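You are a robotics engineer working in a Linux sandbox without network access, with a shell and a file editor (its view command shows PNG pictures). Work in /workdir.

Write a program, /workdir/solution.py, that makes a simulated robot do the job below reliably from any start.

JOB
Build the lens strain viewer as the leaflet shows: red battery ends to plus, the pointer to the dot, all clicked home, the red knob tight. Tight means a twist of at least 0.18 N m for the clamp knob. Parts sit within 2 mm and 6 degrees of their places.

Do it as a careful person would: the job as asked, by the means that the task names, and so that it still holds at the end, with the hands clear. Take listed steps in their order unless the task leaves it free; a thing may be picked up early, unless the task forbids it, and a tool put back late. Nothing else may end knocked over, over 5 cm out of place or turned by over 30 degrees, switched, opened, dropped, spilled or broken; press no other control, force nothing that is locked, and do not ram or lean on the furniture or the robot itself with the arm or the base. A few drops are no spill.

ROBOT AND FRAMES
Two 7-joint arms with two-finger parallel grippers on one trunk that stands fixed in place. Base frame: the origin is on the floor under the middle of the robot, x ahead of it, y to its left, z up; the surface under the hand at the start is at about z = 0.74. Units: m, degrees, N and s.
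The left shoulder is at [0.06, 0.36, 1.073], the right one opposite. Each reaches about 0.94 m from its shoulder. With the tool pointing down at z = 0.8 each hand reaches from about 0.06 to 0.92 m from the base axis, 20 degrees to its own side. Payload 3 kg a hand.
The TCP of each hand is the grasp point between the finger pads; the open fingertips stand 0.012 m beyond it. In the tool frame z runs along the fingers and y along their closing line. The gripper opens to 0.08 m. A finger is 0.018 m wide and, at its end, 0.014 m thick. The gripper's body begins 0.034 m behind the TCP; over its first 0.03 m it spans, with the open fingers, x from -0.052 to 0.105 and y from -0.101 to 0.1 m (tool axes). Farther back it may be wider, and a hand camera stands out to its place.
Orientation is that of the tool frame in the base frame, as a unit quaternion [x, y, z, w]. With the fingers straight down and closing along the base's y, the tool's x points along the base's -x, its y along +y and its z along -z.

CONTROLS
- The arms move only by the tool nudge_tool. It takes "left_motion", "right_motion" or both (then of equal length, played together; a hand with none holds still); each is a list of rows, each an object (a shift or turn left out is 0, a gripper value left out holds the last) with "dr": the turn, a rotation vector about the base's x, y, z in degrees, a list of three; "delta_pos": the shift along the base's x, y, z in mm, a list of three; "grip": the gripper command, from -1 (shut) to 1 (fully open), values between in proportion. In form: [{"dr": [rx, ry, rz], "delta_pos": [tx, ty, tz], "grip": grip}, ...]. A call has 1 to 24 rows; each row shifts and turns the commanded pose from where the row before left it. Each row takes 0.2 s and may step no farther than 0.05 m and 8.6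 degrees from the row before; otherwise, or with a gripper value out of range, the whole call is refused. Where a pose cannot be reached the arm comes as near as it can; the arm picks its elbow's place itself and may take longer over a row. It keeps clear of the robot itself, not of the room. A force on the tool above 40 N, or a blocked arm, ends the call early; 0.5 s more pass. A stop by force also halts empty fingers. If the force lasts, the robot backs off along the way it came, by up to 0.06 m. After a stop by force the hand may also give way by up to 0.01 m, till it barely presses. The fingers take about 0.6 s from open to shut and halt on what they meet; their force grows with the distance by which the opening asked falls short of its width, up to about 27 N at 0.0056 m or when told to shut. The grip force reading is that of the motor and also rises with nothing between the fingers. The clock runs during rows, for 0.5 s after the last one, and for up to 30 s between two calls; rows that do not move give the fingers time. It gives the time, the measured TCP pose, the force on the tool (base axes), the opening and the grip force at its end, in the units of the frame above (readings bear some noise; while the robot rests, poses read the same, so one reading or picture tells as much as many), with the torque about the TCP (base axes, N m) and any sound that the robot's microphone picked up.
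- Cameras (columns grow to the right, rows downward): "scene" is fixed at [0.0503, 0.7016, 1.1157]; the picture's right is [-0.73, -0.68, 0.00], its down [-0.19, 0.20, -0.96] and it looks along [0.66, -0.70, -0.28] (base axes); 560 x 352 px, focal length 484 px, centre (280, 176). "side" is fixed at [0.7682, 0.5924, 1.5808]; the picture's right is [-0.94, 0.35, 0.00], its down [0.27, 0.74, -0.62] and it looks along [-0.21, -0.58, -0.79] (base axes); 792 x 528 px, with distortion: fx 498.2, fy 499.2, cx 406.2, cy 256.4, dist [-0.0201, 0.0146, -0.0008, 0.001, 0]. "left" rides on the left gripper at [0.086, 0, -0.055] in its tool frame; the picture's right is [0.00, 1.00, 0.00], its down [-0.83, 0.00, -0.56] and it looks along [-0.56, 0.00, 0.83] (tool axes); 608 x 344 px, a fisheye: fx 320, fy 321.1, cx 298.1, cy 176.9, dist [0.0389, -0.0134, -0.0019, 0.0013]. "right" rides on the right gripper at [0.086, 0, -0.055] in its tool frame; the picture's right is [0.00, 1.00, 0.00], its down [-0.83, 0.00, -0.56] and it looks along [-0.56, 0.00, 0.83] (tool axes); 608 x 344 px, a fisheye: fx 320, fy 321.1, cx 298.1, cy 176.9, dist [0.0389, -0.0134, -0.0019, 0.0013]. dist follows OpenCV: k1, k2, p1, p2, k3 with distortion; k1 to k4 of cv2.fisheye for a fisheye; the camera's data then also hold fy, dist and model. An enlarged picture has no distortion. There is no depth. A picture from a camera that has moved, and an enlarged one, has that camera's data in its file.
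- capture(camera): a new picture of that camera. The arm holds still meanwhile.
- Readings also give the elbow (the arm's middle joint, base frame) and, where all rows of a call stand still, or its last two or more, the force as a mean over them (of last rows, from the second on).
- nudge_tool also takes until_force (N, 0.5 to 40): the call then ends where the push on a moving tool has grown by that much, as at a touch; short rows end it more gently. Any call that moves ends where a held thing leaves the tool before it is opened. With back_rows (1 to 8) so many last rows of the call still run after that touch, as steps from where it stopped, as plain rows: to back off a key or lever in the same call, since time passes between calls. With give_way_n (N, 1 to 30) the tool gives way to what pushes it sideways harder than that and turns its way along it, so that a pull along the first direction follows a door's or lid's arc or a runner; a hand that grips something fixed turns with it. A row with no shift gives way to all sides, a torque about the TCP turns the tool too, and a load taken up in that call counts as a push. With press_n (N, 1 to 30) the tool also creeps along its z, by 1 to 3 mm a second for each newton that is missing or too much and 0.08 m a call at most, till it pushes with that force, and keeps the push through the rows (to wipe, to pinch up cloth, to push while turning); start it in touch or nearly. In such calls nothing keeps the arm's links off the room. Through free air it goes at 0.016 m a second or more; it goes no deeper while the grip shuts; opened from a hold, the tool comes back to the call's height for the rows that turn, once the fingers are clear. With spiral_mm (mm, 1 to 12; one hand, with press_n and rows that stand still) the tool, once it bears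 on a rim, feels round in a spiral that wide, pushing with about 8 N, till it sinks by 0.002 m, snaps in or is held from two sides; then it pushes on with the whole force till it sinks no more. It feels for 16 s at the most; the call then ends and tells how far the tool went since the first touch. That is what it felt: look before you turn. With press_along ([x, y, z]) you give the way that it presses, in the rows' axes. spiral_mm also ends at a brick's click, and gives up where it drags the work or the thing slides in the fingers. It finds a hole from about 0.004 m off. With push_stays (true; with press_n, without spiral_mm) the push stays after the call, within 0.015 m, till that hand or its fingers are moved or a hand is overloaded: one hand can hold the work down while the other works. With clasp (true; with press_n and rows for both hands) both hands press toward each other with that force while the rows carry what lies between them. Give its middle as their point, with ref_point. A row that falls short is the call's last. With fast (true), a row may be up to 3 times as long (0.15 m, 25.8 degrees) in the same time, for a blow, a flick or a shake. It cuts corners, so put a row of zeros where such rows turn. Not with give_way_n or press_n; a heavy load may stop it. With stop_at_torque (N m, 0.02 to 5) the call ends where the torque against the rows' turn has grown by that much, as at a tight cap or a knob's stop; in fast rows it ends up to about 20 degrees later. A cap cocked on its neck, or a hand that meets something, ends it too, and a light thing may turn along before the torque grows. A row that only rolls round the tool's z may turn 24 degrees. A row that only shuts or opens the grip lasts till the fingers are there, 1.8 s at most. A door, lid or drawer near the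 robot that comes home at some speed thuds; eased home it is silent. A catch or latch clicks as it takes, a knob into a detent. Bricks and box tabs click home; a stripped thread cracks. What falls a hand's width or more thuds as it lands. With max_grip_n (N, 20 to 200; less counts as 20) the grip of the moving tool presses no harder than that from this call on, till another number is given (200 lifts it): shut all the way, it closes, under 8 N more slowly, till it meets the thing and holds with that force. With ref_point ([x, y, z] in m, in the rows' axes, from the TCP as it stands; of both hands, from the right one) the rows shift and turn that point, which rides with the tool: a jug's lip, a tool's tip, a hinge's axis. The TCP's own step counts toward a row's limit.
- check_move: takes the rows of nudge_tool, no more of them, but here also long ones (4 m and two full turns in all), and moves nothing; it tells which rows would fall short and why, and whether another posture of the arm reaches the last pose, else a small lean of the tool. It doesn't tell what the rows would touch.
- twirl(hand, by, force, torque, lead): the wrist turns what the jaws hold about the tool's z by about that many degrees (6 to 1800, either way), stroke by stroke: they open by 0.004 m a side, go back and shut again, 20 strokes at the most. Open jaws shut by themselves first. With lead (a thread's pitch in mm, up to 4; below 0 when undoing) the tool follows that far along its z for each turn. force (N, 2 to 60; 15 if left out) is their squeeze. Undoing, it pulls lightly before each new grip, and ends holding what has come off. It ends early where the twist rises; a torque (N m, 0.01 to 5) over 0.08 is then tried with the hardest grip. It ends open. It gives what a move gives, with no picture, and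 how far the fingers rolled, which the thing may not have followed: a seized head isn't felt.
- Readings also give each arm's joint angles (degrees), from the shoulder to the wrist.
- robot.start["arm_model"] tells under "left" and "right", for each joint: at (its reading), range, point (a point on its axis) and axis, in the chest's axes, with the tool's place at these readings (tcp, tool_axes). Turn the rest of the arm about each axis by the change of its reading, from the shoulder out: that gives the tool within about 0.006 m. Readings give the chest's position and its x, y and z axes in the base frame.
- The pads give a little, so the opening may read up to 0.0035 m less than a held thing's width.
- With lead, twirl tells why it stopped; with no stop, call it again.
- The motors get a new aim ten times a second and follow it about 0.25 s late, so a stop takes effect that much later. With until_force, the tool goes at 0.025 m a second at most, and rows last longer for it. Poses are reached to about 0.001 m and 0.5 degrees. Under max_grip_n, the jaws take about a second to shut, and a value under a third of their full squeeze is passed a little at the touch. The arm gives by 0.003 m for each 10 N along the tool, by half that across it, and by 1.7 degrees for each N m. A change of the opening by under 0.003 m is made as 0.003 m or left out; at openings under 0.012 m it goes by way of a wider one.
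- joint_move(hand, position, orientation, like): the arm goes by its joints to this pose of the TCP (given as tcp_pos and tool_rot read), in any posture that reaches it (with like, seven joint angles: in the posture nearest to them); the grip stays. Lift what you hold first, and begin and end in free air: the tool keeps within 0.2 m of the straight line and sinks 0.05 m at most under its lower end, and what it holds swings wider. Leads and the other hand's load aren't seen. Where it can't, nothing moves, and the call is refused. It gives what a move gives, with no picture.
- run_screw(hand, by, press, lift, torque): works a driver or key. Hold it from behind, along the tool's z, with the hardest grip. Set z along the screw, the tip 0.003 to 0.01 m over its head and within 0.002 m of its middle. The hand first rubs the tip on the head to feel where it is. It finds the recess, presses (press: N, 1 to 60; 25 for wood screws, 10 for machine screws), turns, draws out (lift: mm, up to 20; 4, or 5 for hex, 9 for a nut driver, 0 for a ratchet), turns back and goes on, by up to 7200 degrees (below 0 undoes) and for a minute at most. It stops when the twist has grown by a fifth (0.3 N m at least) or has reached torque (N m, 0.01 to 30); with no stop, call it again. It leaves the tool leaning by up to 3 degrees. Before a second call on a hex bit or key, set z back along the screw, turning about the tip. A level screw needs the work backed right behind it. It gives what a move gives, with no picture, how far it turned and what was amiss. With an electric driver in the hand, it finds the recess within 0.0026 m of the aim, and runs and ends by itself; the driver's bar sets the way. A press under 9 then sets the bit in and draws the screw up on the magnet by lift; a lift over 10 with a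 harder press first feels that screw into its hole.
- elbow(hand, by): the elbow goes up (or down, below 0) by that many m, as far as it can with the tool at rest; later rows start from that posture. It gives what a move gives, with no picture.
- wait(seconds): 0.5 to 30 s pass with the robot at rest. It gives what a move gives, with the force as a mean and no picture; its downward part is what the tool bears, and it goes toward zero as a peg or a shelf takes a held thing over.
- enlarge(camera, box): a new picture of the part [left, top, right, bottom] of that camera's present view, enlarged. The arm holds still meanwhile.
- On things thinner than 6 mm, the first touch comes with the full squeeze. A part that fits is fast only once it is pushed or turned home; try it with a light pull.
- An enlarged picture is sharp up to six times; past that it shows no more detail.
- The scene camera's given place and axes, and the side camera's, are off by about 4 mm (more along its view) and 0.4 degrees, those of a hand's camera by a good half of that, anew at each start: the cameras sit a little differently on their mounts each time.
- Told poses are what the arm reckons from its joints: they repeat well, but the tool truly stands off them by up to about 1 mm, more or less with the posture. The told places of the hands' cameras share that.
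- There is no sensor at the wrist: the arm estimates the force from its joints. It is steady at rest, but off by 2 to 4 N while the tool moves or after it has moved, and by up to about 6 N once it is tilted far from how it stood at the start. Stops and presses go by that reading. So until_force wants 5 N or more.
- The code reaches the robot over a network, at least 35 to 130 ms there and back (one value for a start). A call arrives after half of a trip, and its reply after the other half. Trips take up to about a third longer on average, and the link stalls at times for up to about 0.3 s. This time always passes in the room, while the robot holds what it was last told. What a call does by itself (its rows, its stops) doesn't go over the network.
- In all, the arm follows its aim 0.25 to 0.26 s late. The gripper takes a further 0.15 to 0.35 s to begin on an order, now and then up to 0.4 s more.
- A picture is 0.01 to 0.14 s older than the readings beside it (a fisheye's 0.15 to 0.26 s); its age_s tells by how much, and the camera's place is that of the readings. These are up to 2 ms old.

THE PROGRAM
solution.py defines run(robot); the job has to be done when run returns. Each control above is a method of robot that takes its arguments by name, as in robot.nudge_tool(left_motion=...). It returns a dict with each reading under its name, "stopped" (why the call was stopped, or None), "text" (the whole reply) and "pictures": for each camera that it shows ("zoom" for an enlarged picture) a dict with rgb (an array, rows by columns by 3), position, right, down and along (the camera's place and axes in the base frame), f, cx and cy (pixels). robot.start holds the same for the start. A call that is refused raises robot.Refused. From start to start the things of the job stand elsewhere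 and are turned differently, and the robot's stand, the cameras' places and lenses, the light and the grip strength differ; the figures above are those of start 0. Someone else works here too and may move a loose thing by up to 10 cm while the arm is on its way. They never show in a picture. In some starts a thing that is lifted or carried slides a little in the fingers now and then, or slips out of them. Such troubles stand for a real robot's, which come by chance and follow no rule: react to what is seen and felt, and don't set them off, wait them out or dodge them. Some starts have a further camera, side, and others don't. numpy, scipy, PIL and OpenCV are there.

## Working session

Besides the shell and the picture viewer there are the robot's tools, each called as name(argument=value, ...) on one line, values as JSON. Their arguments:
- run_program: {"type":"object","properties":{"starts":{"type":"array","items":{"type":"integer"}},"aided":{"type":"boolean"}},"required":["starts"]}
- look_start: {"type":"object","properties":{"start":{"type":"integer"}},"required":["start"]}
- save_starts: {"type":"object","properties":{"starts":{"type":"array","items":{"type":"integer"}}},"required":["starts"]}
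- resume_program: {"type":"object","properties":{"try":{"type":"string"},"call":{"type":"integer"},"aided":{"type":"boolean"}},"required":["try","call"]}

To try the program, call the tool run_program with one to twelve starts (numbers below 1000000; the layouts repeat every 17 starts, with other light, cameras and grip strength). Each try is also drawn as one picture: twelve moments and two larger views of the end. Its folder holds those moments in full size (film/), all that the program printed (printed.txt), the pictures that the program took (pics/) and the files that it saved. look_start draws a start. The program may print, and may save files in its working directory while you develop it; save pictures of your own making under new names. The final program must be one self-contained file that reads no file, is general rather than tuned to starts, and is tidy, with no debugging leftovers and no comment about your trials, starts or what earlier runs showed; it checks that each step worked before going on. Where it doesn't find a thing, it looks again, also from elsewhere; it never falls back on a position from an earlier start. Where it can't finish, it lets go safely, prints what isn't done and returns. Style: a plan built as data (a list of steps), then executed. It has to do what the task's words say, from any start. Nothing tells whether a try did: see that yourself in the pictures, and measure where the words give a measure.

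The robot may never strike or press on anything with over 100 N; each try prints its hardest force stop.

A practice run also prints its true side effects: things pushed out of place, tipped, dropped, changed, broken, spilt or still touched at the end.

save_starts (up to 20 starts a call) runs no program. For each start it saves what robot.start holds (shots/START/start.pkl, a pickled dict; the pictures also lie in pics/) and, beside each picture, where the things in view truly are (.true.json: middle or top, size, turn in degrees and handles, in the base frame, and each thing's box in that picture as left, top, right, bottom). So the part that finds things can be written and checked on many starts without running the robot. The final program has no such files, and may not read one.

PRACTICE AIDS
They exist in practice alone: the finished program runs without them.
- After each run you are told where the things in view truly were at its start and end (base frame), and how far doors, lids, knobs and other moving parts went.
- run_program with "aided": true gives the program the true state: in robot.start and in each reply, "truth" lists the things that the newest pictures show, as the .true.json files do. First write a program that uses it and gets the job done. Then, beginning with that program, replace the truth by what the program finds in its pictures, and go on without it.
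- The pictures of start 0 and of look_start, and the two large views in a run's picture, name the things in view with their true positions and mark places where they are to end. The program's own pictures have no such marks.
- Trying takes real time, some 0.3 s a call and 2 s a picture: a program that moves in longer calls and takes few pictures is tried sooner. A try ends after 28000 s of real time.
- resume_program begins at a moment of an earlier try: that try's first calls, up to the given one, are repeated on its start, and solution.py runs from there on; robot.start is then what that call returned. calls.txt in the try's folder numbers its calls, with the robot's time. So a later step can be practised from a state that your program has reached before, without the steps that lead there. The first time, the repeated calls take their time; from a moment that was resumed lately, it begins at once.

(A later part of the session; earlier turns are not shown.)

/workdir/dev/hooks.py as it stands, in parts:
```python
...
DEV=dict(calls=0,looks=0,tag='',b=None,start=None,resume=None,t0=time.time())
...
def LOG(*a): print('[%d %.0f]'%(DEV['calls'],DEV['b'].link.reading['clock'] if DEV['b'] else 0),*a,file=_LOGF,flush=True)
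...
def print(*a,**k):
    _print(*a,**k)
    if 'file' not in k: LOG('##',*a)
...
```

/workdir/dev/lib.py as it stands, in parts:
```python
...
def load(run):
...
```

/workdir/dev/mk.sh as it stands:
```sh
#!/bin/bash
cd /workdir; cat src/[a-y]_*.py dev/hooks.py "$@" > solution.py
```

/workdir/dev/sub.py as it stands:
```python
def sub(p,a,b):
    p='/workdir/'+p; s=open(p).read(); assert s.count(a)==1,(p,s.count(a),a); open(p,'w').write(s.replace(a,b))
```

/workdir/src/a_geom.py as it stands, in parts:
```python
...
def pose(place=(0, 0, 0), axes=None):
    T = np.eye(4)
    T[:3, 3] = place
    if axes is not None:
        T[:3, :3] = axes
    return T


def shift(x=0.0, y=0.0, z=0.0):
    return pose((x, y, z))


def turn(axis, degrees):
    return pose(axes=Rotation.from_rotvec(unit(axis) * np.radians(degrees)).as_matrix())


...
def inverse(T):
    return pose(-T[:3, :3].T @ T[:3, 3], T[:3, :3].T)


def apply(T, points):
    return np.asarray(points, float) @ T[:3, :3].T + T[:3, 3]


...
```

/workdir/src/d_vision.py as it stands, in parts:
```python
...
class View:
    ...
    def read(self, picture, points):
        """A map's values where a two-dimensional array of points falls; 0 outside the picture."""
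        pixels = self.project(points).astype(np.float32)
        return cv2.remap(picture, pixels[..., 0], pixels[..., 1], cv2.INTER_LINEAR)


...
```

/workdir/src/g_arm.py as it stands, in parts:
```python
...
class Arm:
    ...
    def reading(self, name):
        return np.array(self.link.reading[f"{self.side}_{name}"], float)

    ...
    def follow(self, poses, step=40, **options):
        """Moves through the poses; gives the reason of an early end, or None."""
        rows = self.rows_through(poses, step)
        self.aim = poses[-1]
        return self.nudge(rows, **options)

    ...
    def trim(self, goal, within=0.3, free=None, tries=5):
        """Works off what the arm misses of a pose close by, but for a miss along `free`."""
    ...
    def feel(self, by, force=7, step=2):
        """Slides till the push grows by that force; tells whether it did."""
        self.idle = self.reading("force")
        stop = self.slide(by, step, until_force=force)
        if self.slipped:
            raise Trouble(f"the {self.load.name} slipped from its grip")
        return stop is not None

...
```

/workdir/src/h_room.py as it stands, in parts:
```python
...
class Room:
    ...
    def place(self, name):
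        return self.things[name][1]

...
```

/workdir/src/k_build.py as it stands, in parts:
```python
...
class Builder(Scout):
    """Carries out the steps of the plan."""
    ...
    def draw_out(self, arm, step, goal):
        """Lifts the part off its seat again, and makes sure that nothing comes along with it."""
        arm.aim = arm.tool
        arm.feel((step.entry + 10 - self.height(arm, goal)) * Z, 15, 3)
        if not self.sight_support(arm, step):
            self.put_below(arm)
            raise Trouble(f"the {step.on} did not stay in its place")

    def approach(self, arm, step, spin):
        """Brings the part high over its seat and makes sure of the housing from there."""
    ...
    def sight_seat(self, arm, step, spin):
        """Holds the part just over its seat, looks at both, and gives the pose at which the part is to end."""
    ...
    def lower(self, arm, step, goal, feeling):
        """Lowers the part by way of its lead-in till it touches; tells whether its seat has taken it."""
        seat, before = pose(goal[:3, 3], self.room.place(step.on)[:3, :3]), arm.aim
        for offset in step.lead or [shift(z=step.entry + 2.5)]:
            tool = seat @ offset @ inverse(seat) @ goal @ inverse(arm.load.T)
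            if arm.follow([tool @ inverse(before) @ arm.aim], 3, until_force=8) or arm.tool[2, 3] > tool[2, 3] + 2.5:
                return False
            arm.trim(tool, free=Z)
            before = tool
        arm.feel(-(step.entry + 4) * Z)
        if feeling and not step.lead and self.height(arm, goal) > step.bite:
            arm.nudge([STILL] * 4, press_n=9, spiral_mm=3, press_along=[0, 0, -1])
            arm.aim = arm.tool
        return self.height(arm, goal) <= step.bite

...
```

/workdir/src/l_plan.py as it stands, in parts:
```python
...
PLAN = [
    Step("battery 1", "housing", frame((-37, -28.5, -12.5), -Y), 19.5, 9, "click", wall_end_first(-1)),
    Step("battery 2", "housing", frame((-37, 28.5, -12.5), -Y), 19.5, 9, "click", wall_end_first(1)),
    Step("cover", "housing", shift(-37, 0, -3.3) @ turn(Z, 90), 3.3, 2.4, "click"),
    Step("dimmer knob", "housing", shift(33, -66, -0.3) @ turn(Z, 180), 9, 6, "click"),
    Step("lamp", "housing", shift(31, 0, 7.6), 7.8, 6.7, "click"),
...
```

View /workdir/pics/m.png

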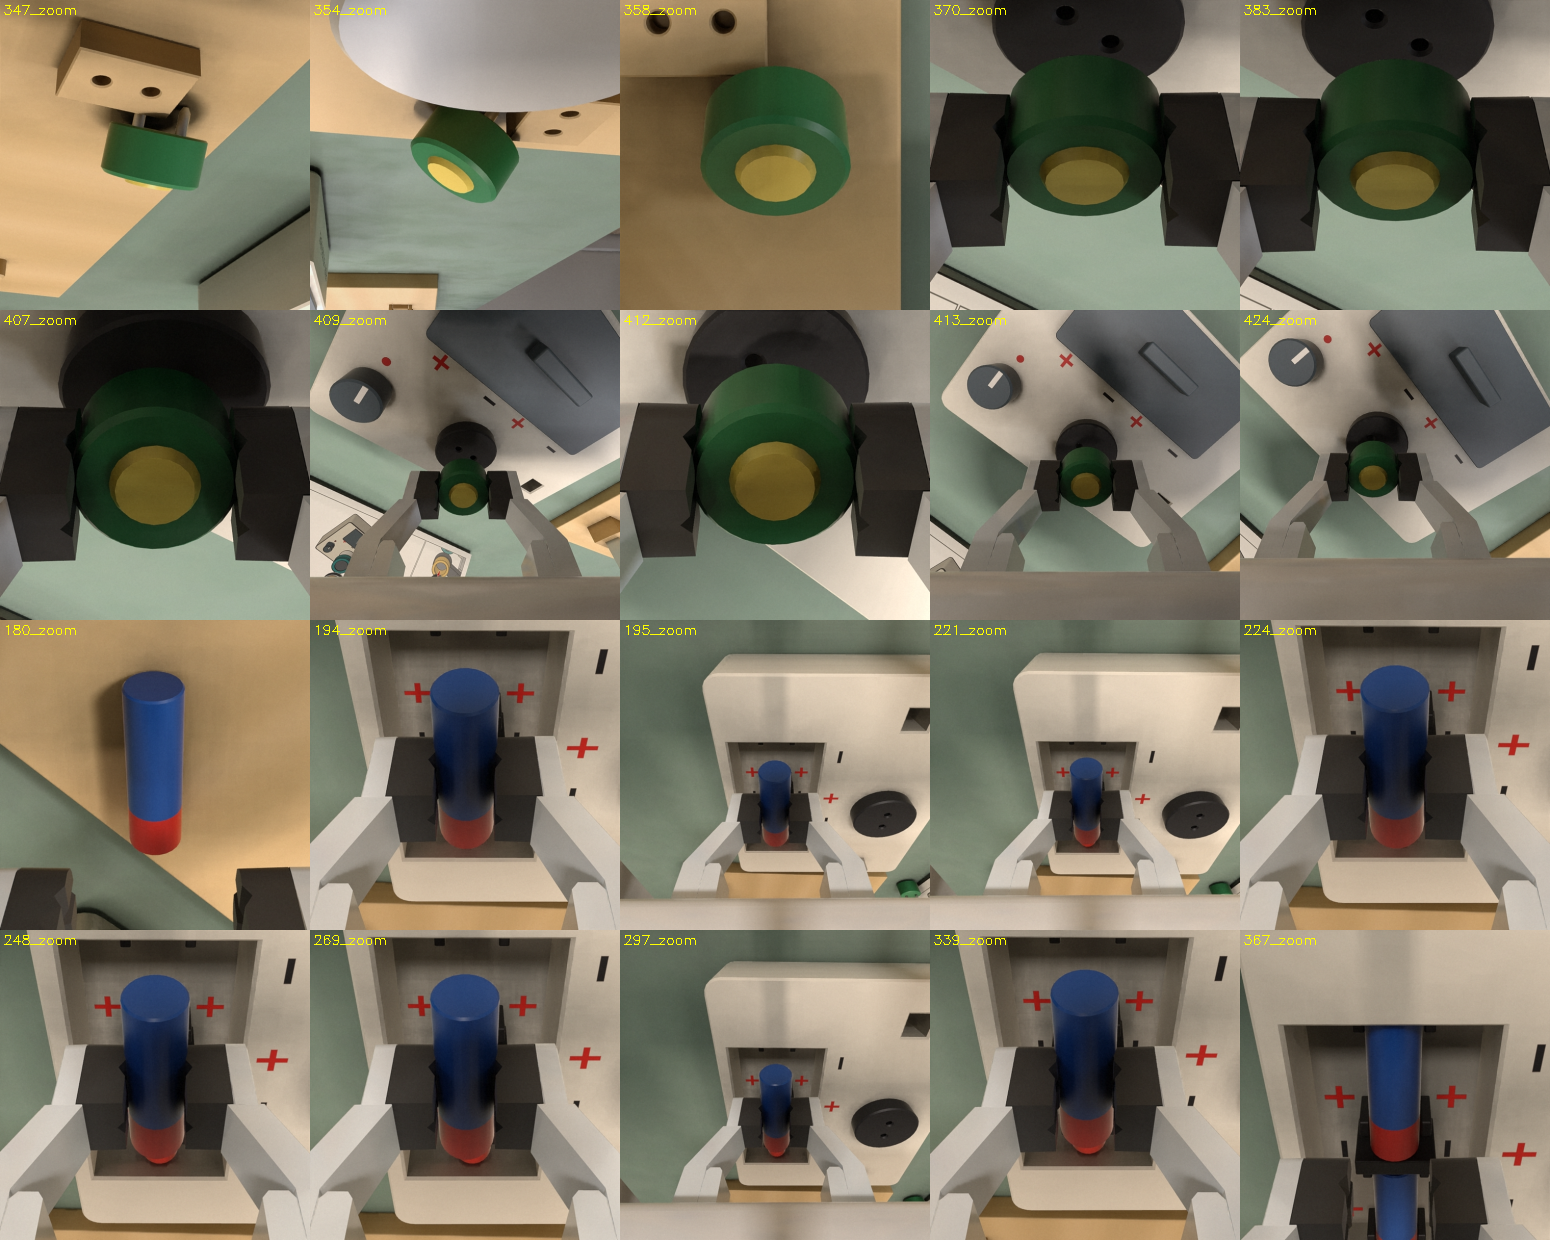

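```bash
cd /workdir && python - <<'E'
import glob,re,collections
S=collections.defaultdict(list)
for d in sorted(glob.glob('runs/0*')):
    if int(d[5:8])<37: continue
    try: L=open(d+'/log.txt').read().split('\n')
    except: continue
    part=''
    for l in L:
        if '=====' in l: part=l.split('===== ')[1].split(' real')[0]
        m=re.search(r'lower (True|False) height (\S+)',l)
        if m: S[part].append((m.group(1)=='True',float(m.group(2)),d[5:]))
for p,v in S.items():
    ok=[h for t,h,_ in v if t]
    print(p,len(v),'ok heights %.1f..%.1f'%(min(ok),max(ok)),'fails',[(h,d) for t,h,d in v if not t])
print(sorted(h for p in('battery 1','battery 2') for t,h,_ in S[p] if t))
E
sed -n '/^17[0-9] /p;/^18[0-9] /p;/^19[0-9] /p;/^20[0-9] /p' runs/053_start229/calls.txt | tr '\n' ';'
```

```text
battery 1 23 ok heights 3.0..6.6 fails []
battery 2 24 ok heights 2.5..8.4 fails [(9.9, '047_start144')]
cover 23 ok heights 0.1..1.3 fails []
dimmer knob 23 ok heights 0.6..1.8 fails []
lamp 34 ok heights 2.6..6.6 fails [(8.0, '037_start105'), (6.9, '037_start107'), (7.4, '046_start140'), (7.1, '046_start141'), (6.8, '046_start141'), (6.8, '046_start141'), (6.9, '046_start141'), (7.2, '046_start141'), (7.7, '051_start222')]
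diffuser cup 22 ok heights -0.4..0.3 fails [(6.1, '046_start142')]
teal ring 21 ok heights -0.4..0.4 fails []
column 21 ok heights 0.6..1.9 fails []
filter arm 22 ok heights -0.6..0.2 fails [(21.7, '037_start107')]
clamp knob 22 ok heights 5.1..6.5 fails [(12.9, '037_start105'), (12.8, '039_start121'), (14.8, '042_start201')]
yellow ring 22 ok heights -0.6..0.4 fails [(6.2, '046_start140'), (6.0, '046_start143'), (6.5, '047_start140')]
eyepiece 21 ok heights -0.9..2.7 fails [(5.3, '047_start141')]
[2.5, 3.0, 3.0, 3.2, 3.5, 3.7, 4.0, 4.1, 4.1, 4.2, 4.2, 4.3, 4.5, 4.5, 4.7, 4.8, 4.8, 4.9, 4.9, 4.9, 5.0, 5.0, 5.1, 5.1, 5.1, 5.2, 5.2, 5.3, 5.3, 5.3, 5.4, 5.4, 5.4, 5.6, 5.7, 5.7, 5.7, 5.7, 5.7, 5.8, 5.8, 5.8, 5.8, 6.0, 6.6, 8.4]
170 263.3 s enlarge;171 267.3 s enlarge;172 268.5 s nudge_tool;173 269.3 s nudge_tool;174 270.0 s nudge_tool;175 270.8 s nudge_tool;176 271.5 s nudge_tool;177 272.3 s nudge_tool;178 273.6 s nudge_tool;179 274.4 s nudge_tool;180 275.1 s nudge_tool;181 275.9 s nudge_tool;182 276.6 s nudge_tool;183 277.4 s nudge_tool;184 278.1 s nudge_tool;185 278.9 s nudge_tool;186 279.6 s nudge_tool;187 280.6 s nudge_tool;188 281.3 s nudge_tool;189 282.1 s nudge_tool;190 282.8 s nudge_tool;191 283.5 s nudge_tool;192 284.3 s nudge_tool;193 285.7 s nudge_tool;194 287.7 s nudge_tool;195 287.7 s enlarge;196 288.6 s nudge_tool;197 289.3 s nudge_tool;198 289.4 s enlarge;199 293.1 s enlarge;200 294.4 s nudge_tool;201 295.1 s nudge_tool;202 295.9 s nudge_tool;203 296.6 s nudge_tool;204 297.4 s nudge_tool;205 298.7 s nudge_tool;206 299.5 s nudge_tool;207 300.2 s nudge_tool;208 301.0 s nudge_tool;209 301.7 s nudge_tool;
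```

```bash
cd /workdir && cat > solution.py <<'E'
import numpy as np
def run(robot):
    r=robot.start
    print({k:r[k] for k in ('left_tcp_pos','left_tool_rot','left_force','left_moment','left_finger_gap','stopped')})
    r=robot.enlarge(camera='left',box=[200,60,400,260])
    for t in r['truth']:
        if t['name'] in('battery','viewer housing'): print({k:t[k] for k in('name','centre','yaw','tilt')})
E
```

```text
(no output)
```

resume_program(try="053_start229", call=193, aided=true)

```text
start 229: the program ran to its end; ended at 286 s after 1 calls; force stops 0; side effects: viewer cell is still touched; picture: runs/054_start229/film.png
truly, at the start (base frame, m): diffuser cup middle [0.5, -0.227, 0.766], turned -151.0 degrees; teal filter ring middle [0.678, -0.386, 0.758], turned 148.0 degrees; filter arm middle [0.653, 0.304, 0.771], turned -90.0 degrees; yellow filter ring middle [0.496, -0.341, 0.761], turned 0.0 degrees; eyepiece middle [0.594, -0.37, 0.766], turned 168.0 degrees; battery middle [0.517, 0.164, 0.759], turned -41.0 degrees; battery middle [0.596, 0.18, 0.759], turned -66.0 degrees; battery cover middle [0.563, 0.311, 0.761], turned -90.0 degrees; lamp module middle [0.772, -0.209, 0.751], turned -159.0 degrees; square column middle [0.649, 0.182, 0.821], turned -90.0 degrees; clamp knob middle [0.602, -0.265, 0.759], turned -118.0 degrees; dimmer knob middle [0.668, -0.253, 0.76], turned -24.0 degrees; right strain viewer parts board middle [0.595, -0.279, 0.75], turned -93.0 degrees; left strain viewer parts board middle [0.579, 0.261, 0.755], turned -90.0 degrees; viewer housing middle [0.629, 0.005, 0.764], turned -90.0 degrees; strain viewer leaflet middle [0.91, -0.06, 0.873], turned -100.0 degrees
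truly, at the end (base frame, m): diffuser cup middle [0.5, -0.227, 0.766], turned -151.0 degrees; teal filter ring middle [0.678, -0.386, 0.758], turned 148.0 degrees; filter arm middle [0.653, 0.304, 0.771], turned -90.0 degrees; yellow filter ring middle [0.496, -0.341, 0.761], turned 0.0 degrees; eyepiece middle [0.594, -0.37, 0.766], turned 168.0 degrees; battery middle [0.593, 0.034, 0.775], turned -90.0 degrees; battery middle [0.592, -0.023, 0.766], turned -90.0 degrees; battery cover middle [0.563, 0.311, 0.761], turned -90.0 degrees; lamp module middle [0.772, -0.209, 0.751], turned -159.0 degrees; square column middle [0.649, 0.182, 0.821], turned -90.0 degrees; clamp knob middle [0.602, -0.265, 0.759], turned -118.0 degrees; dimmer knob middle [0.668, -0.253, 0.76], turned -24.0 degrees; viewer housing middle [0.629, 0.006, 0.764], turned -90.0 degrees; left strain viewer parts board middle [0.579, 0.261, 0.755], turned -90.0 degrees; right strain viewer parts board middle [0.595, -0.279, 0.75], turned -93.0 degrees; strain viewer leaflet middle [0.91, -0.06, 0.873], turned -100.0 degrees
{'left_tcp_pos': [0.5936, 0.0344, 0.7833], 'left_tool_rot': [0.705, 0.709, 0.006, -0.005], 'left_force': [-1.6, 0.6, -1.2], 'left_moment': [0.24, 0.03, 0.1], 'left_finger_gap': 0.0131, 'stopped': "stopped in row 4 (left hand): the force on the tool changed by as much as was asked; the commanded pose now lies on the row's line, as far along as the tool got"}
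{'name': 'battery', 'centre': [0.593, 0.034, 0.775], 'yaw': -90.0, 'tilt': 9}
{'name': 'battery', 'centre': [0.592, -0.023, 0.766], 'yaw': -90.0, 'tilt': 9}
{'name': 'viewer housing', 'centre': [0.629, 0.006, 0.764], 'yaw': -90.0, 'tilt': 0}
```

```bash
cd /workdir && cat > dev/bat.py <<'E'
# experiment: repeated battery lowering with lead variants
PLAN[:]=PLAN[:2]
def mk(side,rows): return [shift(0, side * o, h) @ turn(X, -side * t) for o,h,t in rows]
VAR={'old':((-1, 25, 6), (-1, 14.5, 6), (0.9, 14.5, 6), (0.7, 11.5, 0))}
def trial(self,arm,step,goal,lead):
    seat, before = pose(goal[:3, 3], self.room.place(step.on)[:3, :3]), arm.aim; out=[]
    def rec(tag): 
        p=apply(inverse(seat),(arm.tool@arm.load.T)[:3,3]); a=apply(inverse(seat),(arm.aim@arm.load.T)[:3,3]); out.append('%s %s aim%s F%s'%(tag,p,a,arm.reading('force')))
    for offset in lead:
        tool = seat @ offset @ inverse(seat) @ goal @ inverse(arm.load.T)
        stop=arm.follow([tool @ inverse(before) @ arm.aim], 3, until_force=8); rec('go'+'!'*bool(stop))
        if stop: break
        c=DEV['calls']; arm.trim(tool, free=Z); rec('trim%d'%(DEV['calls']-c)); before = tool
    arm.feel(-(step.entry + 4) * Z); rec('feel')
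    for o in out[2:]: LOG('      T',o)
_insert=Builder.insert
def insert(self,arm,step,spin):
    side=-1 if step.part.endswith('1') else 1
    if side==1:
        self.approach(arm,step,spin)
        for name,rows in list(VAR.items())*2:
            goal=self.sight_seat(arm,step,spin); LOG('    T variant',name,arm.side); trial(self,arm,step,goal,mk(side,rows)); self.draw_out(arm,step,goal)
    return _insert(self,arm,step,spin)
Builder.insert=insert
E
dev/mk.sh dev/bat.py
```

```text
(no output)
```

run_program(starts=[229], aided=true)

```text
start 229: the program ran to its end; ended at 333 s after 234 calls; force stops 0; side effects: none; picture: runs/055_start229/film.png
truly, at the start (base frame, m): diffuser cup middle [0.5, -0.227, 0.766], turned -151.0 degrees; teal filter ring middle [0.678, -0.386, 0.758], turned 148.0 degrees; filter arm middle [0.653, 0.304, 0.771], turned -90.0 degrees; yellow filter ring middle [0.496, -0.341, 0.761], turned 0.0 degrees; eyepiece middle [0.594, -0.37, 0.766], turned 168.0 degrees; battery middle [0.517, 0.164, 0.759], turned -41.0 degrees; battery middle [0.596, 0.18, 0.759], turned -66.0 degrees; battery cover middle [0.563, 0.311, 0.761], turned -90.0 degrees; lamp module middle [0.772, -0.209, 0.751], turned -159.0 degrees; square column middle [0.649, 0.182, 0.821], turned -90.0 degrees; clamp knob middle [0.602, -0.265, 0.759], turned -118.0 degrees; dimmer knob middle [0.668, -0.253, 0.76], turned -24.0 degrees; right strain viewer parts board middle [0.595, -0.279, 0.75], turned -93.0 degrees; left strain viewer parts board middle [0.579, 0.261, 0.755], turned -90.0 degrees; viewer housing middle [0.629, 0.005, 0.764], turned -90.0 degrees; strain viewer leaflet middle [0.91, -0.06, 0.873], turned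 -100.0 degrees
truly, at the end (base frame, m): diffuser cup middle [0.5, -0.227, 0.766], turned -151.0 degrees; teal filter ring middle [0.678, -0.386, 0.758], turned 148.0 degrees; filter arm middle [0.653, 0.304, 0.771], turned -90.0 degrees; yellow filter ring middle [0.496, -0.341, 0.761], turned 0.0 degrees; eyepiece middle [0.594, -0.37, 0.766], turned 168.0 degrees; battery middle [0.591, -0.02, 0.767], turned -91.0 degrees; battery middle [0.591, 0.038, 0.766], turned -91.0 degrees; battery cover middle [0.563, 0.311, 0.761], turned -90.0 degrees; lamp module middle [0.772, -0.209, 0.751], turned -159.0 degrees; square column middle [0.649, 0.182, 0.821], turned -90.0 degrees; clamp knob middle [0.602, -0.265, 0.759], turned -118.0 degrees; dimmer knob middle [0.668, -0.253, 0.76], turned -24.0 degrees
battery 1: built in
battery 2: built in
```

```bash
cd /workdir && sed -n '/===== battery 2/,$p' runs/055*/log.txt | cut -c1-150 | grep -v "fit pick\|fit_housing"
```

```text
[100 163] ===== battery 2 real 176
[110 176]   inspect battery 2 #23,24 1s at [598. 181. 758.] tilt 90 yaw -155 | err [ 1.3  0.1 -0.6] true tilt 9 yaw -66
[110 176]   choose Moving left 3s price 24 play 18 tilt 24>24 goal [483.  89. 747.] tilt 90
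[122 200]   picked gap 13.3/14.5
[127 208]     fit sight_load #26 0.99 [-0.2  0.1 -0.3 -0.2 -0.1  0.1]
[141 228]   inspect battery 2 #27,28 1s at [483.  90. 747.] tilt 90 yaw -135 | err [ 0.9  0.6 -0.2] true tilt 9 yaw -45
[141 228]   choose Building left 0s price 9 play 18 tilt 0>0 goal [592.  34. 765.] tilt 90
[154 245]   picked gap 13.1/14.5
[161 252]     fit sight_load #31 1.00 [-0.1 -0.  -0.3 -0.3 -0.  -0.1]
[162 252]     fit sight_support #32 0.77 [-0.1  0.  -0.1  0.  -0.  -0. ]
[162 252]     T variant old left
[174 267]       T go [ 0.1 -1.3 13.7] aim[-0.1 -0.8 14.1] F[ 2.1  0.1 -1.5]
[174 267]       T trim0 [ 0.1 -1.3 13.7] aim[-0.1 -0.8 14.1] F[ 2.1  0.1 -1.5]
[174 267]       T go [-0.3  0.5 13.9] aim[-0.1  1.1 14.1] F[ 2.5 -1.4 -1.4]
[174 267]       T trim5 [ 0.1  1.  14.6] aim[-0.2  0.9 14.1] F[ 1.7  0.  -0.9]
[174 267]       T go [ 0.1  0.7 11.1] aim[-0.2  0.8 11.1] F[ 0.  -1.8 -3.4]
[174 267]       T trim0 [ 0.1  0.7 11.1] aim[-0.2  0.8 11.1] F[ 0.  -1.8 -3.4]
[174 267]       T feel [0.3 0.8 5. ] aim[0.3 0.8 5. ] F[-0.2 -2.3 -3.6]
[176 269]     fit sight_support #33 0.78 [-0.   0.7  0.   0.  -0.  -0.2]
[179 271]     fit sight_load #34 1.00 [-0.  -0.1 -0.1 -0.1  0.   0. ]
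[180 271]     fit sight_support #35 0.78 [-0.   0.1 -0.1  0.  -0.  -0. ]
[180 271]     T variant old left
[194 287]       T go [-0.5 -1.2 14. ] aim[ 0.3 -0.6 13.9] F[-0.7 -0.8  0.2]
[194 287]       T trim1 [ 0.1 -1.  14. ] aim[ 0.6 -0.5 14.2] F[-1.6 -0.6  0.5]
[194 287]       T go [-0.2  0.3 15.1] aim[ 0.6  1.4 14.2] F[-0.7 -2.9  0.5]
[194 287]       T trim3 [ 0.1  1.2 14.6] aim[ 0.8  2.7 13.7] F[-0.2 -4.3  0. ]
[194 287]       T go [ 0.5  2.  10.9] aim[ 0.8  2.6 10.9] F[-0.6 -2.2 -3. ]
[194 287]       T trim2 [-0.   0.8 11.8] aim[ 0.4  1.5 11.2] F[-1.   0.3 -2.4]
[194 287]       T feel [0.5 0.8 9.7] aim[0.5 0.8 9.7] F[-0.7  0.3 -1.3]
[196 289]     fit sight_support #36 0.79 [ 0.   1.5 -0.1  0.  -0.  -0.6]
[203 295]     fit sight_load #38 1.00 [-0.   0.6 -1.1 -0.3  0.   0.1]
[204 295]     fit sight_support #39 0.79 [-0.1  0.2  0.2  0.  -0.  -0. ]
[216 310]   lower True height 8.3 off [0.1 0.4] [-0.2  0.4 -2.1]
[226 323]     ! nudge_tool ['heard: snap']
[227 325]   push True steps 10 moved [-0.6  0.7 -9.2] max [ 6.4 -4.6 12.2]
[231 329]     fit sits #40 1.00 [-0.5  1.1  0.2 -0.3  0.  -0. ]
[231 329]   confirmed at [593.  37. 765.] tilt 90 yaw -1 | err [ 1.6 -0.9 -0.8] true tilt 9 yaw -91
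[231 329] ## battery 2: built in
```

```bash
cd /workdir && cp -r src dev/old/src_053 && python - <<'E'
import sys; sys.path.insert(0,'dev')
from sub import sub
sub('src/k_build.py','''        """Lowers the part by way of its lead-in till it touches; tells whether its seat has taken it."""
        seat, before = pose(goal[:3, 3], self.room.place(step.on)[:3, :3]), arm.aim
        for offset in step.lead or [shift(z=step.entry + 2.5)]:
            tool = seat @ offset @ inverse(seat) @ goal @ inverse(arm.load.T)
            if arm.follow([tool @ inverse(before) @ arm.aim], 3, until_force=8) or arm.tool[2, 3] > tool[2, 3] + 2.5:
                return False
            arm.trim(tool, free=Z)
            before = tool
''','''        """Lowers the part by way of its lead-in till it touches; tells whether its seat has taken it.

        Only the first pose is trimmed, since from there on the part is to follow what it leans on.
        """
        seat, before = pose(goal[:3, 3], self.room.place(step.on)[:3, :3]), arm.aim
        for number, offset in enumerate(step.lead or [shift(z=step.entry + 2.5)]):
            tool = seat @ offset @ inverse(seat) @ goal @ inverse(arm.load.T)
            if arm.follow([tool @ inverse(before) @ arm.aim], 3, until_force=8) or arm.tool[2, 3] > tool[2, 3] + 2.5:
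                return False
            if number == 0:
                arm.trim(tool, free=Z)
            before = tool
''')
sub('src/l_plan.py','((-1, 25, 6), (-1, 14.5, 6), (0.9, 14.5, 6), (0.7, 11.5, 0))','((-1, 19, 6), (-1, 14.5, 6), (1.7, 14.5, 6), (1.7, 11.5, 0))')
E
cat > dev/bat.py <<'E'
# experiment: repeated battery lowering
PLAN[:]=PLAN[:2]
_insert=Builder.insert
def insert(self,arm,step,spin):
    self.approach(arm,step,spin)
    for _ in range(4):
        goal=self.sight_seat(arm,step,spin); self.lower(arm,step,goal,False); self.draw_out(arm,step,goal)
    return _insert(self,arm,step,spin)
Builder.insert=insert
E
dev/mk.sh dev/bat.py
```

```text
(no output)
```

```bash
cd /workdir && sed -i 's/((-1, 19, 6), /((-1, 25, 6), /' src/l_plan.py && grep -n "outward, height, tilt in" src/l_plan.py && dev/mk.sh dev/bat.py
```

```text
12:            for outward, height, tilt in ((-1, 25, 6), (-1, 14.5, 6), (1.7, 14.5, 6), (1.7, 11.5, 0))]
```

run_program(starts=[229,88,98,212], aided=true)

```text
start 229: the program ran to its end; ended at 418 s after 295 calls; force stops 0; side effects: none; picture: runs/056_start229/film.png
truly, at the start (base frame, m): diffuser cup middle [0.5, -0.227, 0.766], turned -151.0 degrees; teal filter ring middle [0.678, -0.386, 0.758], turned 148.0 degrees; filter arm middle [0.653, 0.304, 0.771], turned -90.0 degrees; yellow filter ring middle [0.496, -0.341, 0.761], turned 0.0 degrees; eyepiece middle [0.594, -0.37, 0.766], turned 168.0 degrees; battery middle [0.517, 0.164, 0.759], turned -41.0 degrees; battery middle [0.596, 0.18, 0.759], turned -66.0 degrees; battery cover middle [0.563, 0.311, 0.761], turned -90.0 degrees; lamp module middle [0.772, -0.209, 0.751], turned -159.0 degrees; square column middle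 [0.649, 0.182, 0.821], turned -90.0 degrees; clamp knob middle [0.602, -0.265, 0.759], turned -118.0 degrees; dimmer knob middle [0.668, -0.253, 0.76], turned -24.0 degrees; right strain viewer parts board middle [0.595, -0.279, 0.75], turned -93.0 degrees; left strain viewer parts board middle [0.579, 0.261, 0.755], turned -90.0 degrees; viewer housing middle [0.629, 0.005, 0.764], turned -90.0 degrees; strain viewer leaflet middle [0.91, -0.06, 0.873], turned -100.0 degrees
truly, at the end (base frame, m): diffuser cup middle [0.5, -0.227, 0.766], turned -151.0 degrees; teal filter ring middle [0.678, -0.386, 0.758], turned 148.0 degrees; filter arm middle [0.653, 0.304, 0.771], turned -90.0 degrees; yellow filter ring middle [0.496, -0.341, 0.761], turned 0.0 degrees; eyepiece middle [0.594, -0.37, 0.766], turned 168.0 degrees; battery middle [0.59, 0.038, 0.766], turned -91.0 degrees; battery middle [0.589, -0.019, 0.766], turned -91.0 degrees; battery cover middle [0.563, 0.311, 0.761], turned -90.0 degrees; lamp module middle [0.772, -0.209, 0.751], turned -159.0 degrees; square column middle [0.649, 0.182, 0.821], turned -90.0 degrees; clamp knob middle [0.602, -0.265, 0.759], turned -118.0 degrees; dimmer knob middle [0.668, -0.253, 0.76], turned -24.0 degrees
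battery 1: built in
battery 2: built in

start 88: the program ran to its end; ended at 514 s after 321 calls; force stops 0; side effects: none; picture: runs/056_start88/film.png
truly, at the start (base frame, m): diffuser cup middle [0.503, -0.243, 0.766], turned 7.0 degrees; teal filter ring middle [0.527, -0.356, 0.756], turned 130.0 degrees; filter arm middle [0.556, 0.378, 0.771], turned -88.0 degrees; yellow filter ring middle [0.44, -0.348, 0.761], turned -22.0 degrees; eyepiece middle [0.462, -0.138, 0.766], turned 30.0 degrees; battery middle [0.681, 0.227, 0.747], turned -77.0 degrees; battery middle [0.543, 0.159, 0.747], turned 164.0 degrees; battery cover middle [0.45, 0.398, 0.761], turned 63.0 degrees; lamp module middle [0.575, -0.049, 0.751], turned 64.0 degrees; square column middle [0.556, 0.256, 0.821], turned -88.0 degrees; clamp knob middle [0.366, -0.291, 0.753], turned 108.0 degrees; dimmer knob middle [0.555, -0.188, 0.76], turned 24.0 degrees; right strain viewer parts board middle [0.499, -0.225, 0.75], turned -90.0 degrees; viewer housing middle [0.529, 0.055, 0.764], turned -90.0 degrees; left strain viewer parts board middle [0.482, 0.333, 0.755], turned -88.0 degrees; strain viewer leaflet middle [0.83, 0.136, 0.873], turned -76.0 degrees
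truly, at the end (base frame, m): diffuser cup middle [0.503, -0.243, 0.766], turned 7.0 degrees; teal filter ring middle [0.527, -0.356, 0.756], turned 130.0 degrees; filter arm middle [0.556, 0.378, 0.771], turned -88.0 degrees; yellow filter ring middle [0.44, -0.348, 0.761], turned -22.0 degrees; eyepiece middle [0.462, -0.138, 0.766], turned 30.0 degrees; battery middle [0.49, 0.028, 0.766], turned -91.0 degrees; battery middle [0.49, 0.086, 0.767], turned -91.0 degrees; battery cover middle [0.45, 0.398, 0.761], turned 63.0 degrees; lamp module middle [0.575, -0.051, 0.751], turned 62.0 degrees; square column middle [0.556, 0.256, 0.821], turned -88.0 degrees; clamp knob middle [0.366, -0.291, 0.753], turned 108.0 degrees; dimmer knob middle [0.555, -0.188, 0.76], turned 24.0 degrees
battery 1: built in
battery 2: the left arm was stopped: stopped (left hand): the held thing left the tool; the commanded pose is now the measured one
battery 2: built in

start 98: the program ran to its end; ended at 460 s after 299 calls; force stops 0; side effects: none; picture: runs/056_start98/film.png
truly, at the start (base frame, m): diffuser cup middle [0.409, -0.288, 0.766], turned -69.0 degrees; teal filter ring middle [0.519, -0.318, 0.758], turned 79.0 degrees; filter arm middle [0.513, 0.372, 0.771], turned -96.0 degrees; yellow filter ring middle [0.451, -0.194, 0.761], turned 26.0 degrees; eyepiece middle [0.571, -0.148, 0.76], turned -90.0 degrees; battery middle [0.556, 0.231, 0.747], turned 86.0 degrees; battery middle [0.443, 0.247, 0.759], turned 34.0 degrees; battery cover middle [0.317, 0.283, 0.761], turned -28.0 degrees; lamp module middle [0.346, -0.16, 0.764], turned -80.0 degrees; square column middle [0.494, 0.252, 0.821], turned -96.0 degrees; clamp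 knob middle [0.432, -0.107, 0.759], turned 40.0 degrees; dimmer knob middle [0.405, -0.349, 0.76], turned 177.0 degrees; viewer housing middle [0.479, 0.055, 0.764], turned -90.0 degrees; left strain viewer parts board middle [0.434, 0.339, 0.755], turned -96.0 degrees; strain viewer leaflet middle [0.719, -0.006, 0.873], turned -94.0 degrees; right strain viewer parts board middle [0.444, -0.229, 0.75], turned -80.0 degrees
truly, at the end (base frame, m): diffuser cup middle [0.409, -0.288, 0.766], turned -69.0 degrees; teal filter ring middle [0.519, -0.318, 0.758], turned 79.0 degrees; filter arm middle [0.513, 0.372, 0.771], turned -96.0 degrees; yellow filter ring middle [0.451, -0.194, 0.761], turned 26.0 degrees; eyepiece middle [0.571, -0.148, 0.76], turned -90.0 degrees; battery middle [0.44, 0.028, 0.766], turned -91.0 degrees; battery middle [0.44, 0.086, 0.766], turned -91.0 degrees; battery cover middle [0.317, 0.283, 0.761], turned -28.0 degrees; lamp module middle [0.346, -0.16, 0.764], turned -80.0 degrees; square column middle [0.494, 0.252, 0.821], turned -96.0 degrees; clamp knob middle [0.432, -0.107, 0.759], turned 40.0 degrees; dimmer knob middle [0.405, -0.349, 0.76], turned 177.0 degrees
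battery 1: built in
battery 2: built in

start 212: the program ran to its end; ended at 441 s after 305 calls; force stops 0; side effects: none; picture: runs/056_start212/film.png
truly, at the start (base frame, m): diffuser cup middle [0.5, -0.228, 0.766], turned -151.0 degrees; teal filter ring middle [0.678, -0.387, 0.758], turned 148.0 degrees; filter arm middle [0.654, 0.303, 0.771], turned -90.0 degrees; yellow filter ring middle [0.496, -0.342, 0.761], turned 0.0 degrees; eyepiece middle [0.593, -0.37, 0.766], turned 167.0 degrees; battery middle [0.517, 0.164, 0.759], turned -41.0 degrees; battery middle [0.596, 0.18, 0.759], turned -66.0 degrees; battery cover middle [0.563, 0.311, 0.761], turned -90.0 degrees; lamp module middle [0.771, -0.21, 0.751], turned -159.0 degrees; square column middle [0.649, 0.181, 0.821], turned -90.0 degrees; clamp knob middle [0.602, -0.265, 0.759], turned -118.0 degrees; dimmer knob middle [0.668, -0.254, 0.76], turned -24.0 degrees; left strain viewer parts board middle [0.579, 0.261, 0.755], turned -90.0 degrees; viewer housing middle [0.629, 0.005, 0.764], turned -90.0 degrees; right strain viewer parts board middle [0.595, -0.279, 0.75], turned -93.0 degrees
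truly, at the end (base frame, m): diffuser cup middle [0.5, -0.228, 0.766], turned -151.0 degrees; teal filter ring middle [0.678, -0.387, 0.758], turned 148.0 degrees; filter arm middle [0.654, 0.303, 0.771], turned -90.0 degrees; yellow filter ring middle [0.496, -0.342, 0.761], turned 0.0 degrees; eyepiece middle [0.593, -0.37, 0.766], turned 167.0 degrees; battery middle [0.591, -0.024, 0.766], turned -90.0 degrees; battery middle [0.59, 0.033, 0.766], turned -90.0 degrees; battery cover middle [0.563, 0.311, 0.761], turned -90.0 degrees; lamp module middle [0.771, -0.21, 0.751], turned -159.0 degrees; square column middle [0.649, 0.181, 0.821], turned -90.0 degrees; clamp knob middle [0.602, -0.265, 0.759], turned -118.0 degrees; dimmer knob middle [0.668, -0.254, 0.76], turned -24.0 degrees
battery 1: built in
battery 2: built in
```

```bash
cd /workdir && for d in runs/056*; do echo $d; grep -h "lower\|push\|=====" $d/log.txt | sed -E 's/^\[[0-9 ]+\] +//; s/ real.*//; s/lower (True|False) height/\1/; s/ +/ /g; s/(off \[[^]]*\]).*/\1/' | tr '\n' ';'; echo; done
```

```text
runs/056_start212
===== battery 1;True 5.3 off [ 0.2 -0.8];True 6.6 off [ 0.4 -1.4];True 4.7 off [ 0.2 -1.3];True 6.2 off [ 0.2 -0.9];True 5.0 off [ 0.3 -1.2];push True steps 5 moved [-0.5 0. -4.5] max [ 3.8 -3.1 13.8];===== battery 2;True 4.6 off [0.6 1.3];True 5.5 off [0.3 1.1];True 4.5 off [0. 1.4];True 6.0 off [0.1 0.9];True 4.7 off [0.3 1.3];push True steps 5 moved [-0.4 0.3 -3.8] max [ 2. -4.2 11.5];
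runs/056_start229
===== battery 1;True 4.5 off [ 0.5 -1.1];True 5.0 off [ 0.6 -1.2];True 4.8 off [ 0.2 -0.9];True 5.1 off [ 0.4 -1.5];True 5.1 off [ 0.6 -1.2];push True steps 5 moved [-0.6 -0.4 -5.2] max [ 1.5 -2.5 5.6];===== battery 2;True 4.1 off [0.1 1. ];True 2.9 off [0.2 0.8];True 4.9 off [0.1 0.9];True 4.2 off [-0.1 0.8];True 2.5 off [0.3 0.8];push True steps 5 moved [-0.6 1.1 -2.4] max [-1.9 -6.7 -6.7];
runs/056_start88
===== battery 1;True 5.4 off [ 0.2 -0.8];True 4.9 off [ 0.3 -1.5];True 5.2 off [ 0.2 -1.2];True 6.0 off [-0.1 -1.6];True 5.6 off [ 0.2 -1. ];push True steps 6 moved [-0.4 0.3 -5.3] max [4.4 2.1 7.8];===== battery 2;===== battery 2;True 4.8 off [0.2 1.1];True 5.2 off [0.2 0.7];True 4.9 off [0.3 1. ];True 5.1 off [0.6 1.1];True 5.4 off [0.4 0.8];push True steps 5 moved [-0.6 0.7 -4. ] max [ 3.4 -7.4 6.5];
runs/056_start98
===== battery 1;True 4.8 off [ 0.2 -1.2];True 4.1 off [ 0. -1.5];True 4.8 off [ 0.3 -1.8];True 4.8 off [ 0.3 -1.6];True 4.5 off [ 0.3 -1.5];push True steps 6 moved [-0.5 0.2 -4.5] max [ 3.3 2.7 11.8];===== battery 2;True 4.7 off [0.4 0.9];True 4.7 off [0. 0.9];True 5.7 off [0.3 0.9];True 5.3 off [0.3 0.8];True 5.2 off [0.1 1.1];push True steps 6 moved [-0.3 0.5 -4.6] max [ 4.6 -7.1 9.9];
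```

```bash
cd /workdir; for d in runs/03[79]* runs/042* runs/04[67]* runs/051*; do echo -n "${d#runs/}: "; sed -n '/===== lamp/,/===== diffuser/p' $d/log.txt | grep -h "lower\|push\|choose\|spiral\|sank\|DROP\|confirmed\|inspect" | sed -E 's/^\[[0-9 ]+\] +//; s/lower (True|False) height/\1/; s/ +/ /g; s/(off \[[^]]*\]).*/\1/; s/choose (\w)\w+ (\w)\w+ .*tilt ([0-9]+>[0-9]+) .*/\1\3/; s/push (\w+) steps ([0-9]+).*/push \1 \2/; s/confirmed.*true tilt 0 yaw/yaw/; s/inspect lamp #([0-9,]+) .*\] tilt ([0-9]+) yaw.*\|.*/I(\1 t\2)/; s/! nudge_tool.*/spiral/; s/## lamp: //' | tr '\n' ';'; echo; done
```

```text
037_start103: I(48,49 t179);M31>42;I(52,53 t179);M37>42;I(56,57 t89);M47>36;I(60,61 t32);B26>6;True 5.7 off [0.5 0.4];push True 10;yaw 91;
037_start105: I(52,53 t176);F0>0;I(56,57 t178);M28>42;I(60,61 t90);M48>30;I(64,65 t29);B29>0;False 8.0 off [0.3 0.3];spiral;True 3.8 off [2.2 0.8];push True 8;confirmed at [558. 55. 789.] tilt 0 yaw -0 | err [-2. -1. -1.3] true tilt 1 yaw -90;
037_start107: I(52,53 t1);B1>0;False 6.9 off [0.4 0.7];spiral;True 2.6 off [ 0.7 -3. ];push True 7;confirmed at [610. 53. 789.] tilt 0 yaw -2 | err [ 0.5 0.5 -2. ] true tilt 4 yaw -92;
037_start110: I(48,49 t179);M35>36;I(52,53 t90);M48>36;I(56,57 t33);B33>0;True 5.9 off [0.6 0.4];push True 9;yaw -90;
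037_start112: I(52,53 t90);F0>0;I(56,57 t90);M54>30;I(60,61 t33);B33>0;True 5.7 off [0.3 0.1];push True 8;yaw 90;
037_start115: I(54,55 t0);B0>0;True 5.6 off [0.7 0.2];push True 9;yaw -90;
039_start119: I(65,66 t179);M30>42;I(69,70 t89);M47>36;I(73,74 t32);B32>0;True 6.3 off [0.1 0.1];push True 8;yaw -90;
039_start121: inspect lamp None 2s MISSING;I(75,76 t1);B1>0;True 5.9 off [-0.2 0.3];push True 8;yaw -90;
039_start123: I(67,68 t1);B1>0;DROP TEST at [ 668. -119. 853.];I(73,74 t179);F20>20;I(77,78 t180);M30>42;I(81,82 t90);M48>36;I(85,86 t32);B32>0;True 5.8 off [0.8 0.1];push True 9;yaw 90;
039_start125: I(58,59 t32);B32>0;True 5.9 off [0.5 0.1];push True 9;yaw -90;
039_start128: I(72,73 t1);B1>0;True 5.8 off [0.3 0.3];push True 7;yaw 90;
039_start130: I(64,65,66,67 t117);M13>24;I(69,70 t32);B16>24;True 5.8 off [0.1 0.5];push True 8;yaw 90;
042_start201: I(76,77 t0);B0>0;True 5.9 off [0.1 0.8];push True 7;yaw 89;
046_start140: I(66,67 t1);B1>0;DROP TEST from 40;I(73,74 t1);B1>0;False 7.4 off [-0.7 0.3];True 5.7 off [0.9 1.9];push False 16;push False 12;I(86,87 t8);B8>0;True 5.7 off [0.2 0.7];push True 9;confirmed at [660. -44. 789.] tilt 0 yaw -0 | err [ 0.2 -0.5 -1.2] true tilt 1 yaw 90;
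046_start141: I(66,67 t1);B1>0;DROP TEST from 24;I(73,74 t2);B2>0;False 7.1 off [0.4 0.5];False 6.8 off [2.6 0.7];False 6.8 off [ 2.1 -0.7];False 6.9 off [-0.5 1.5];False 7.2 off [-3.1 2.4];spiral;True 6.6 off [-0.2 0.7];push False 11;I(96,97 t5);B5>0;True 5.7 off [ 0.4 -0.5];push True 8;confirmed at [608. 60. 789.] tilt 0 yaw 7 | err [-0. 1.2 -1.2] true tilt 1 yaw -83;
046_start142: I(67,68,69,70 t33);B33>0;DROP TEST from 23;I(76,77 t1);B1>0;True 5.5 off [ 0.5 -0.3];push True 9;yaw -90;
046_start143: I(51,52 t179);M41>36;I(55,56 t90);M48>36;I(59,60 t32);B32>0;DROP TEST from 52;I(66,67 t3);B3>0;True 5.0 off [0.4 0.5];push True 9;yaw 90;
046_start144: I(55,56 t180);M36>36;I(59,60 t90);M48>36;I(63,64 t33);B33>0;DROP TEST from 32;I(70,71 t0);B0>0;True 6.0 off [ 0.3 -0.5];push True 9;yaw -90;
046_start145: I(65,66 t0);B0>0;DROP TEST from 56;I(72,73 t3);B3>0;True 5.5 off [-0.1 -0.7];push True 9;yaw 90;
047_start140: I(74,75 t0);B0>0;DROP TEST from 40;I(81,82 t3);B3>0;True 5.4 off [0. 0.6];push True 9;yaw 90;
047_start141: I(72,73 t0);B0>0;DROP TEST from 24;I(79,80 t1);B1>0;True 5.2 off [0.5 0.1];push True 9;yaw -90;
047_start144: I(88,89 t179);M36>36;I(92,93 t91);M49>36;I(96,97 t33);B33>0;DROP TEST from 32;I(103,104 t2);B2>0;True 5.5 off [-0.4 0.6];push True 10;confirmed at [660. 6. 789.] tilt 0 yaw -0 | err [ 0.7 0.2 -1.2] true tilt 1 yaw -90;
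051_start222: I(49,50 t180);M30>42;I(53,54 t89);M47>36;I(57,58 t32);B32>0;False 7.7 off [-0.2 -0.2];spiral;True 6.2 off [0.7 1.1];push True 9;yaw -90;
```

```bash
cd /workdir && sed -n '/===== lamp/,/===== diffuser/p' runs/046_start140/log.txt | sed -n '12,48p' | cut -c1-250; echo; grep -h -B3 -A2 "above 40\|over 40\|limit" runs/04[27]*/log.txt runs/039*/log.txt runs/037*/log.txt | cut -c1-220 | head -40
```

```text
[411 595]   choose Building right 0s price 1 play 18 tilt 1>0 goal [659. -44. 786.] tilt 0
[419 609]     fit pick #75 1.00 [ 0.5 -0.1 -0.4  0.   0.1  0. ]
[419 609]     fit pick #75,73,74 0.99 [ 0.2 -0.1 -0.1 -0.5 -0.1 -0. ]
[428 621]   picked gap 24.8/26.0
[431 623]     fit fit_housing #76 0.93 [ 0.1 -0.  -0.   0.   0.  -0. ]
[434 626]     fit sight_load #77 1.00 [ 0.2  0.2 -1.   0.1 -0.   0. ]
[435 626]     fit sight_support #78 0.87 [ 0.1 -0.  -0.1  0.   0.   0. ]
[442 636]   lower False height 7.4 off [-0.7  0.3] [-0.6  0.7 -0.2]
[444 638]     fit sight_support #79 0.87 [ 0.  -0.1 -0.2  0.   0.  -0. ]
[447 639]     fit sight_load #80 1.00 [ 0.2  0.2 -0.2 -1.8  2.  -0. ]
[448 639]     fit sight_support #81 0.88 [ 0.1 -0.  -0.1  0.   0.  -0. ]
[453 665]     ! nudge_tool ['the right tool went since the first touch: [0.0014, 0.0017, -0.0015]']
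[453 665]   lower True height 5.7 off [0.9 1.9] [-5.7  4.3  5.6]
[463 678]     ! nudge_tool ['stopped in row 4 (right hand): the force on the tool passed its limit at 76 N (the readings are from after the stop); the commanded pose is now the measured one']
[471 689]   push False steps 16 moved [-1.7 -0.9 -7.2] max [-8.5 -4.5 29.5]
[472 689]     fit sight_load #82 0.44 [ 3.   3.   3.  -7.6  7.5 -0. ]
[491 719]   push False steps 12 moved [ 0.2 -0.6 -0.3] max [ 3.9  1.5 32.1]
[492 721] ## lamp: pressed in fully, but no click was heard
[501 730]     fit fit_housing #83,84,85 0.83 [ 0.4 -0.   0.   0.  -0.   0.2]
[501 730]     fit sits #83,84,85 0.64 [ -2.   -0.7   7.5   0.7 -15.9   0.1]
[501 730] ## lamp: it does not sit in its seat
[502 733] ===== lamp real 1040
[513 748]   inspect lamp #86,87 7s at [658. -45. 796.] tilt 8 yaw 12 | err [-0.4  0.2 -0.8] true tilt 7 yaw 103
[513 748]   choose Building right 0s price 2 play 18 tilt 8>0 goal [660. -45. 785.] tilt 0
[521 767]     fit pick #88 1.00 [ 0.5  0.3 -0.2 -0.3 -0.2 -0. ]
[521 767]     fit pick #88,86,87 0.99 [ 0.3  0.   0.  -0.1  0.2  0. ]
[530 777]   picked gap 24.8/26.0
[533 779]     fit fit_housing #89 0.84 [-0.1 -0.   0.  -0.  -0.   0. ]
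[536 783]     fit sight_load #90 1.00 [ 0.1  0.  -0.8  0.2 -0.3 -0. ]
[537 783]     fit sight_support #91 0.88 [ 0.1  0.1  0.2  0.  -0.  -0.1]
[539 790]   lower True height 5.7 off [0.2 0.7] [ 0.   1.8 -0.1]
[548 801]     ! nudge_tool ['heard: snap']
[549 803]   push True steps 9 moved [-0.1 -0.4 -5.8] max [ 3.   4.8 16. ]
[553 807]     fit sits #92 1.00 [-0.3  0.4  1.1  0.2 -0.9 -0. ]
[553 807]   confirmed at [660. -44. 789.] tilt 0 yaw -0 | err [ 0.2 -0.5 -1.2] true tilt 1 yaw 90
[553 807] ## lamp: built in
[553 807] ===== diffuser cup real 1117

[658 985]   choose Building left 0s price 3 play 18 tilt 0>0 goal [610.  23. 858.] tilt 0
[662 989]     fit pick #106 0.85 [ 0.4 -0.4 -0.4 -0.1  0.5  0.2]
[662 989]     fit pick #106,104,105 0.84 [ 0.1 -0.1 -0.1 -0.   0.2  0.1]
[664 993]     ! nudge_tool ['stopped in row 1 (left hand): the force on the tool passed its limit at 40 N (the readings are from after the stop); the commanded pose is now the measured one']
[667 997]   picked gap 24.5/25.2
[671 1000]     fit fit_housing #107 0.93 [ 0.1  0.3  0.  -0.   0.  -0.1]
```

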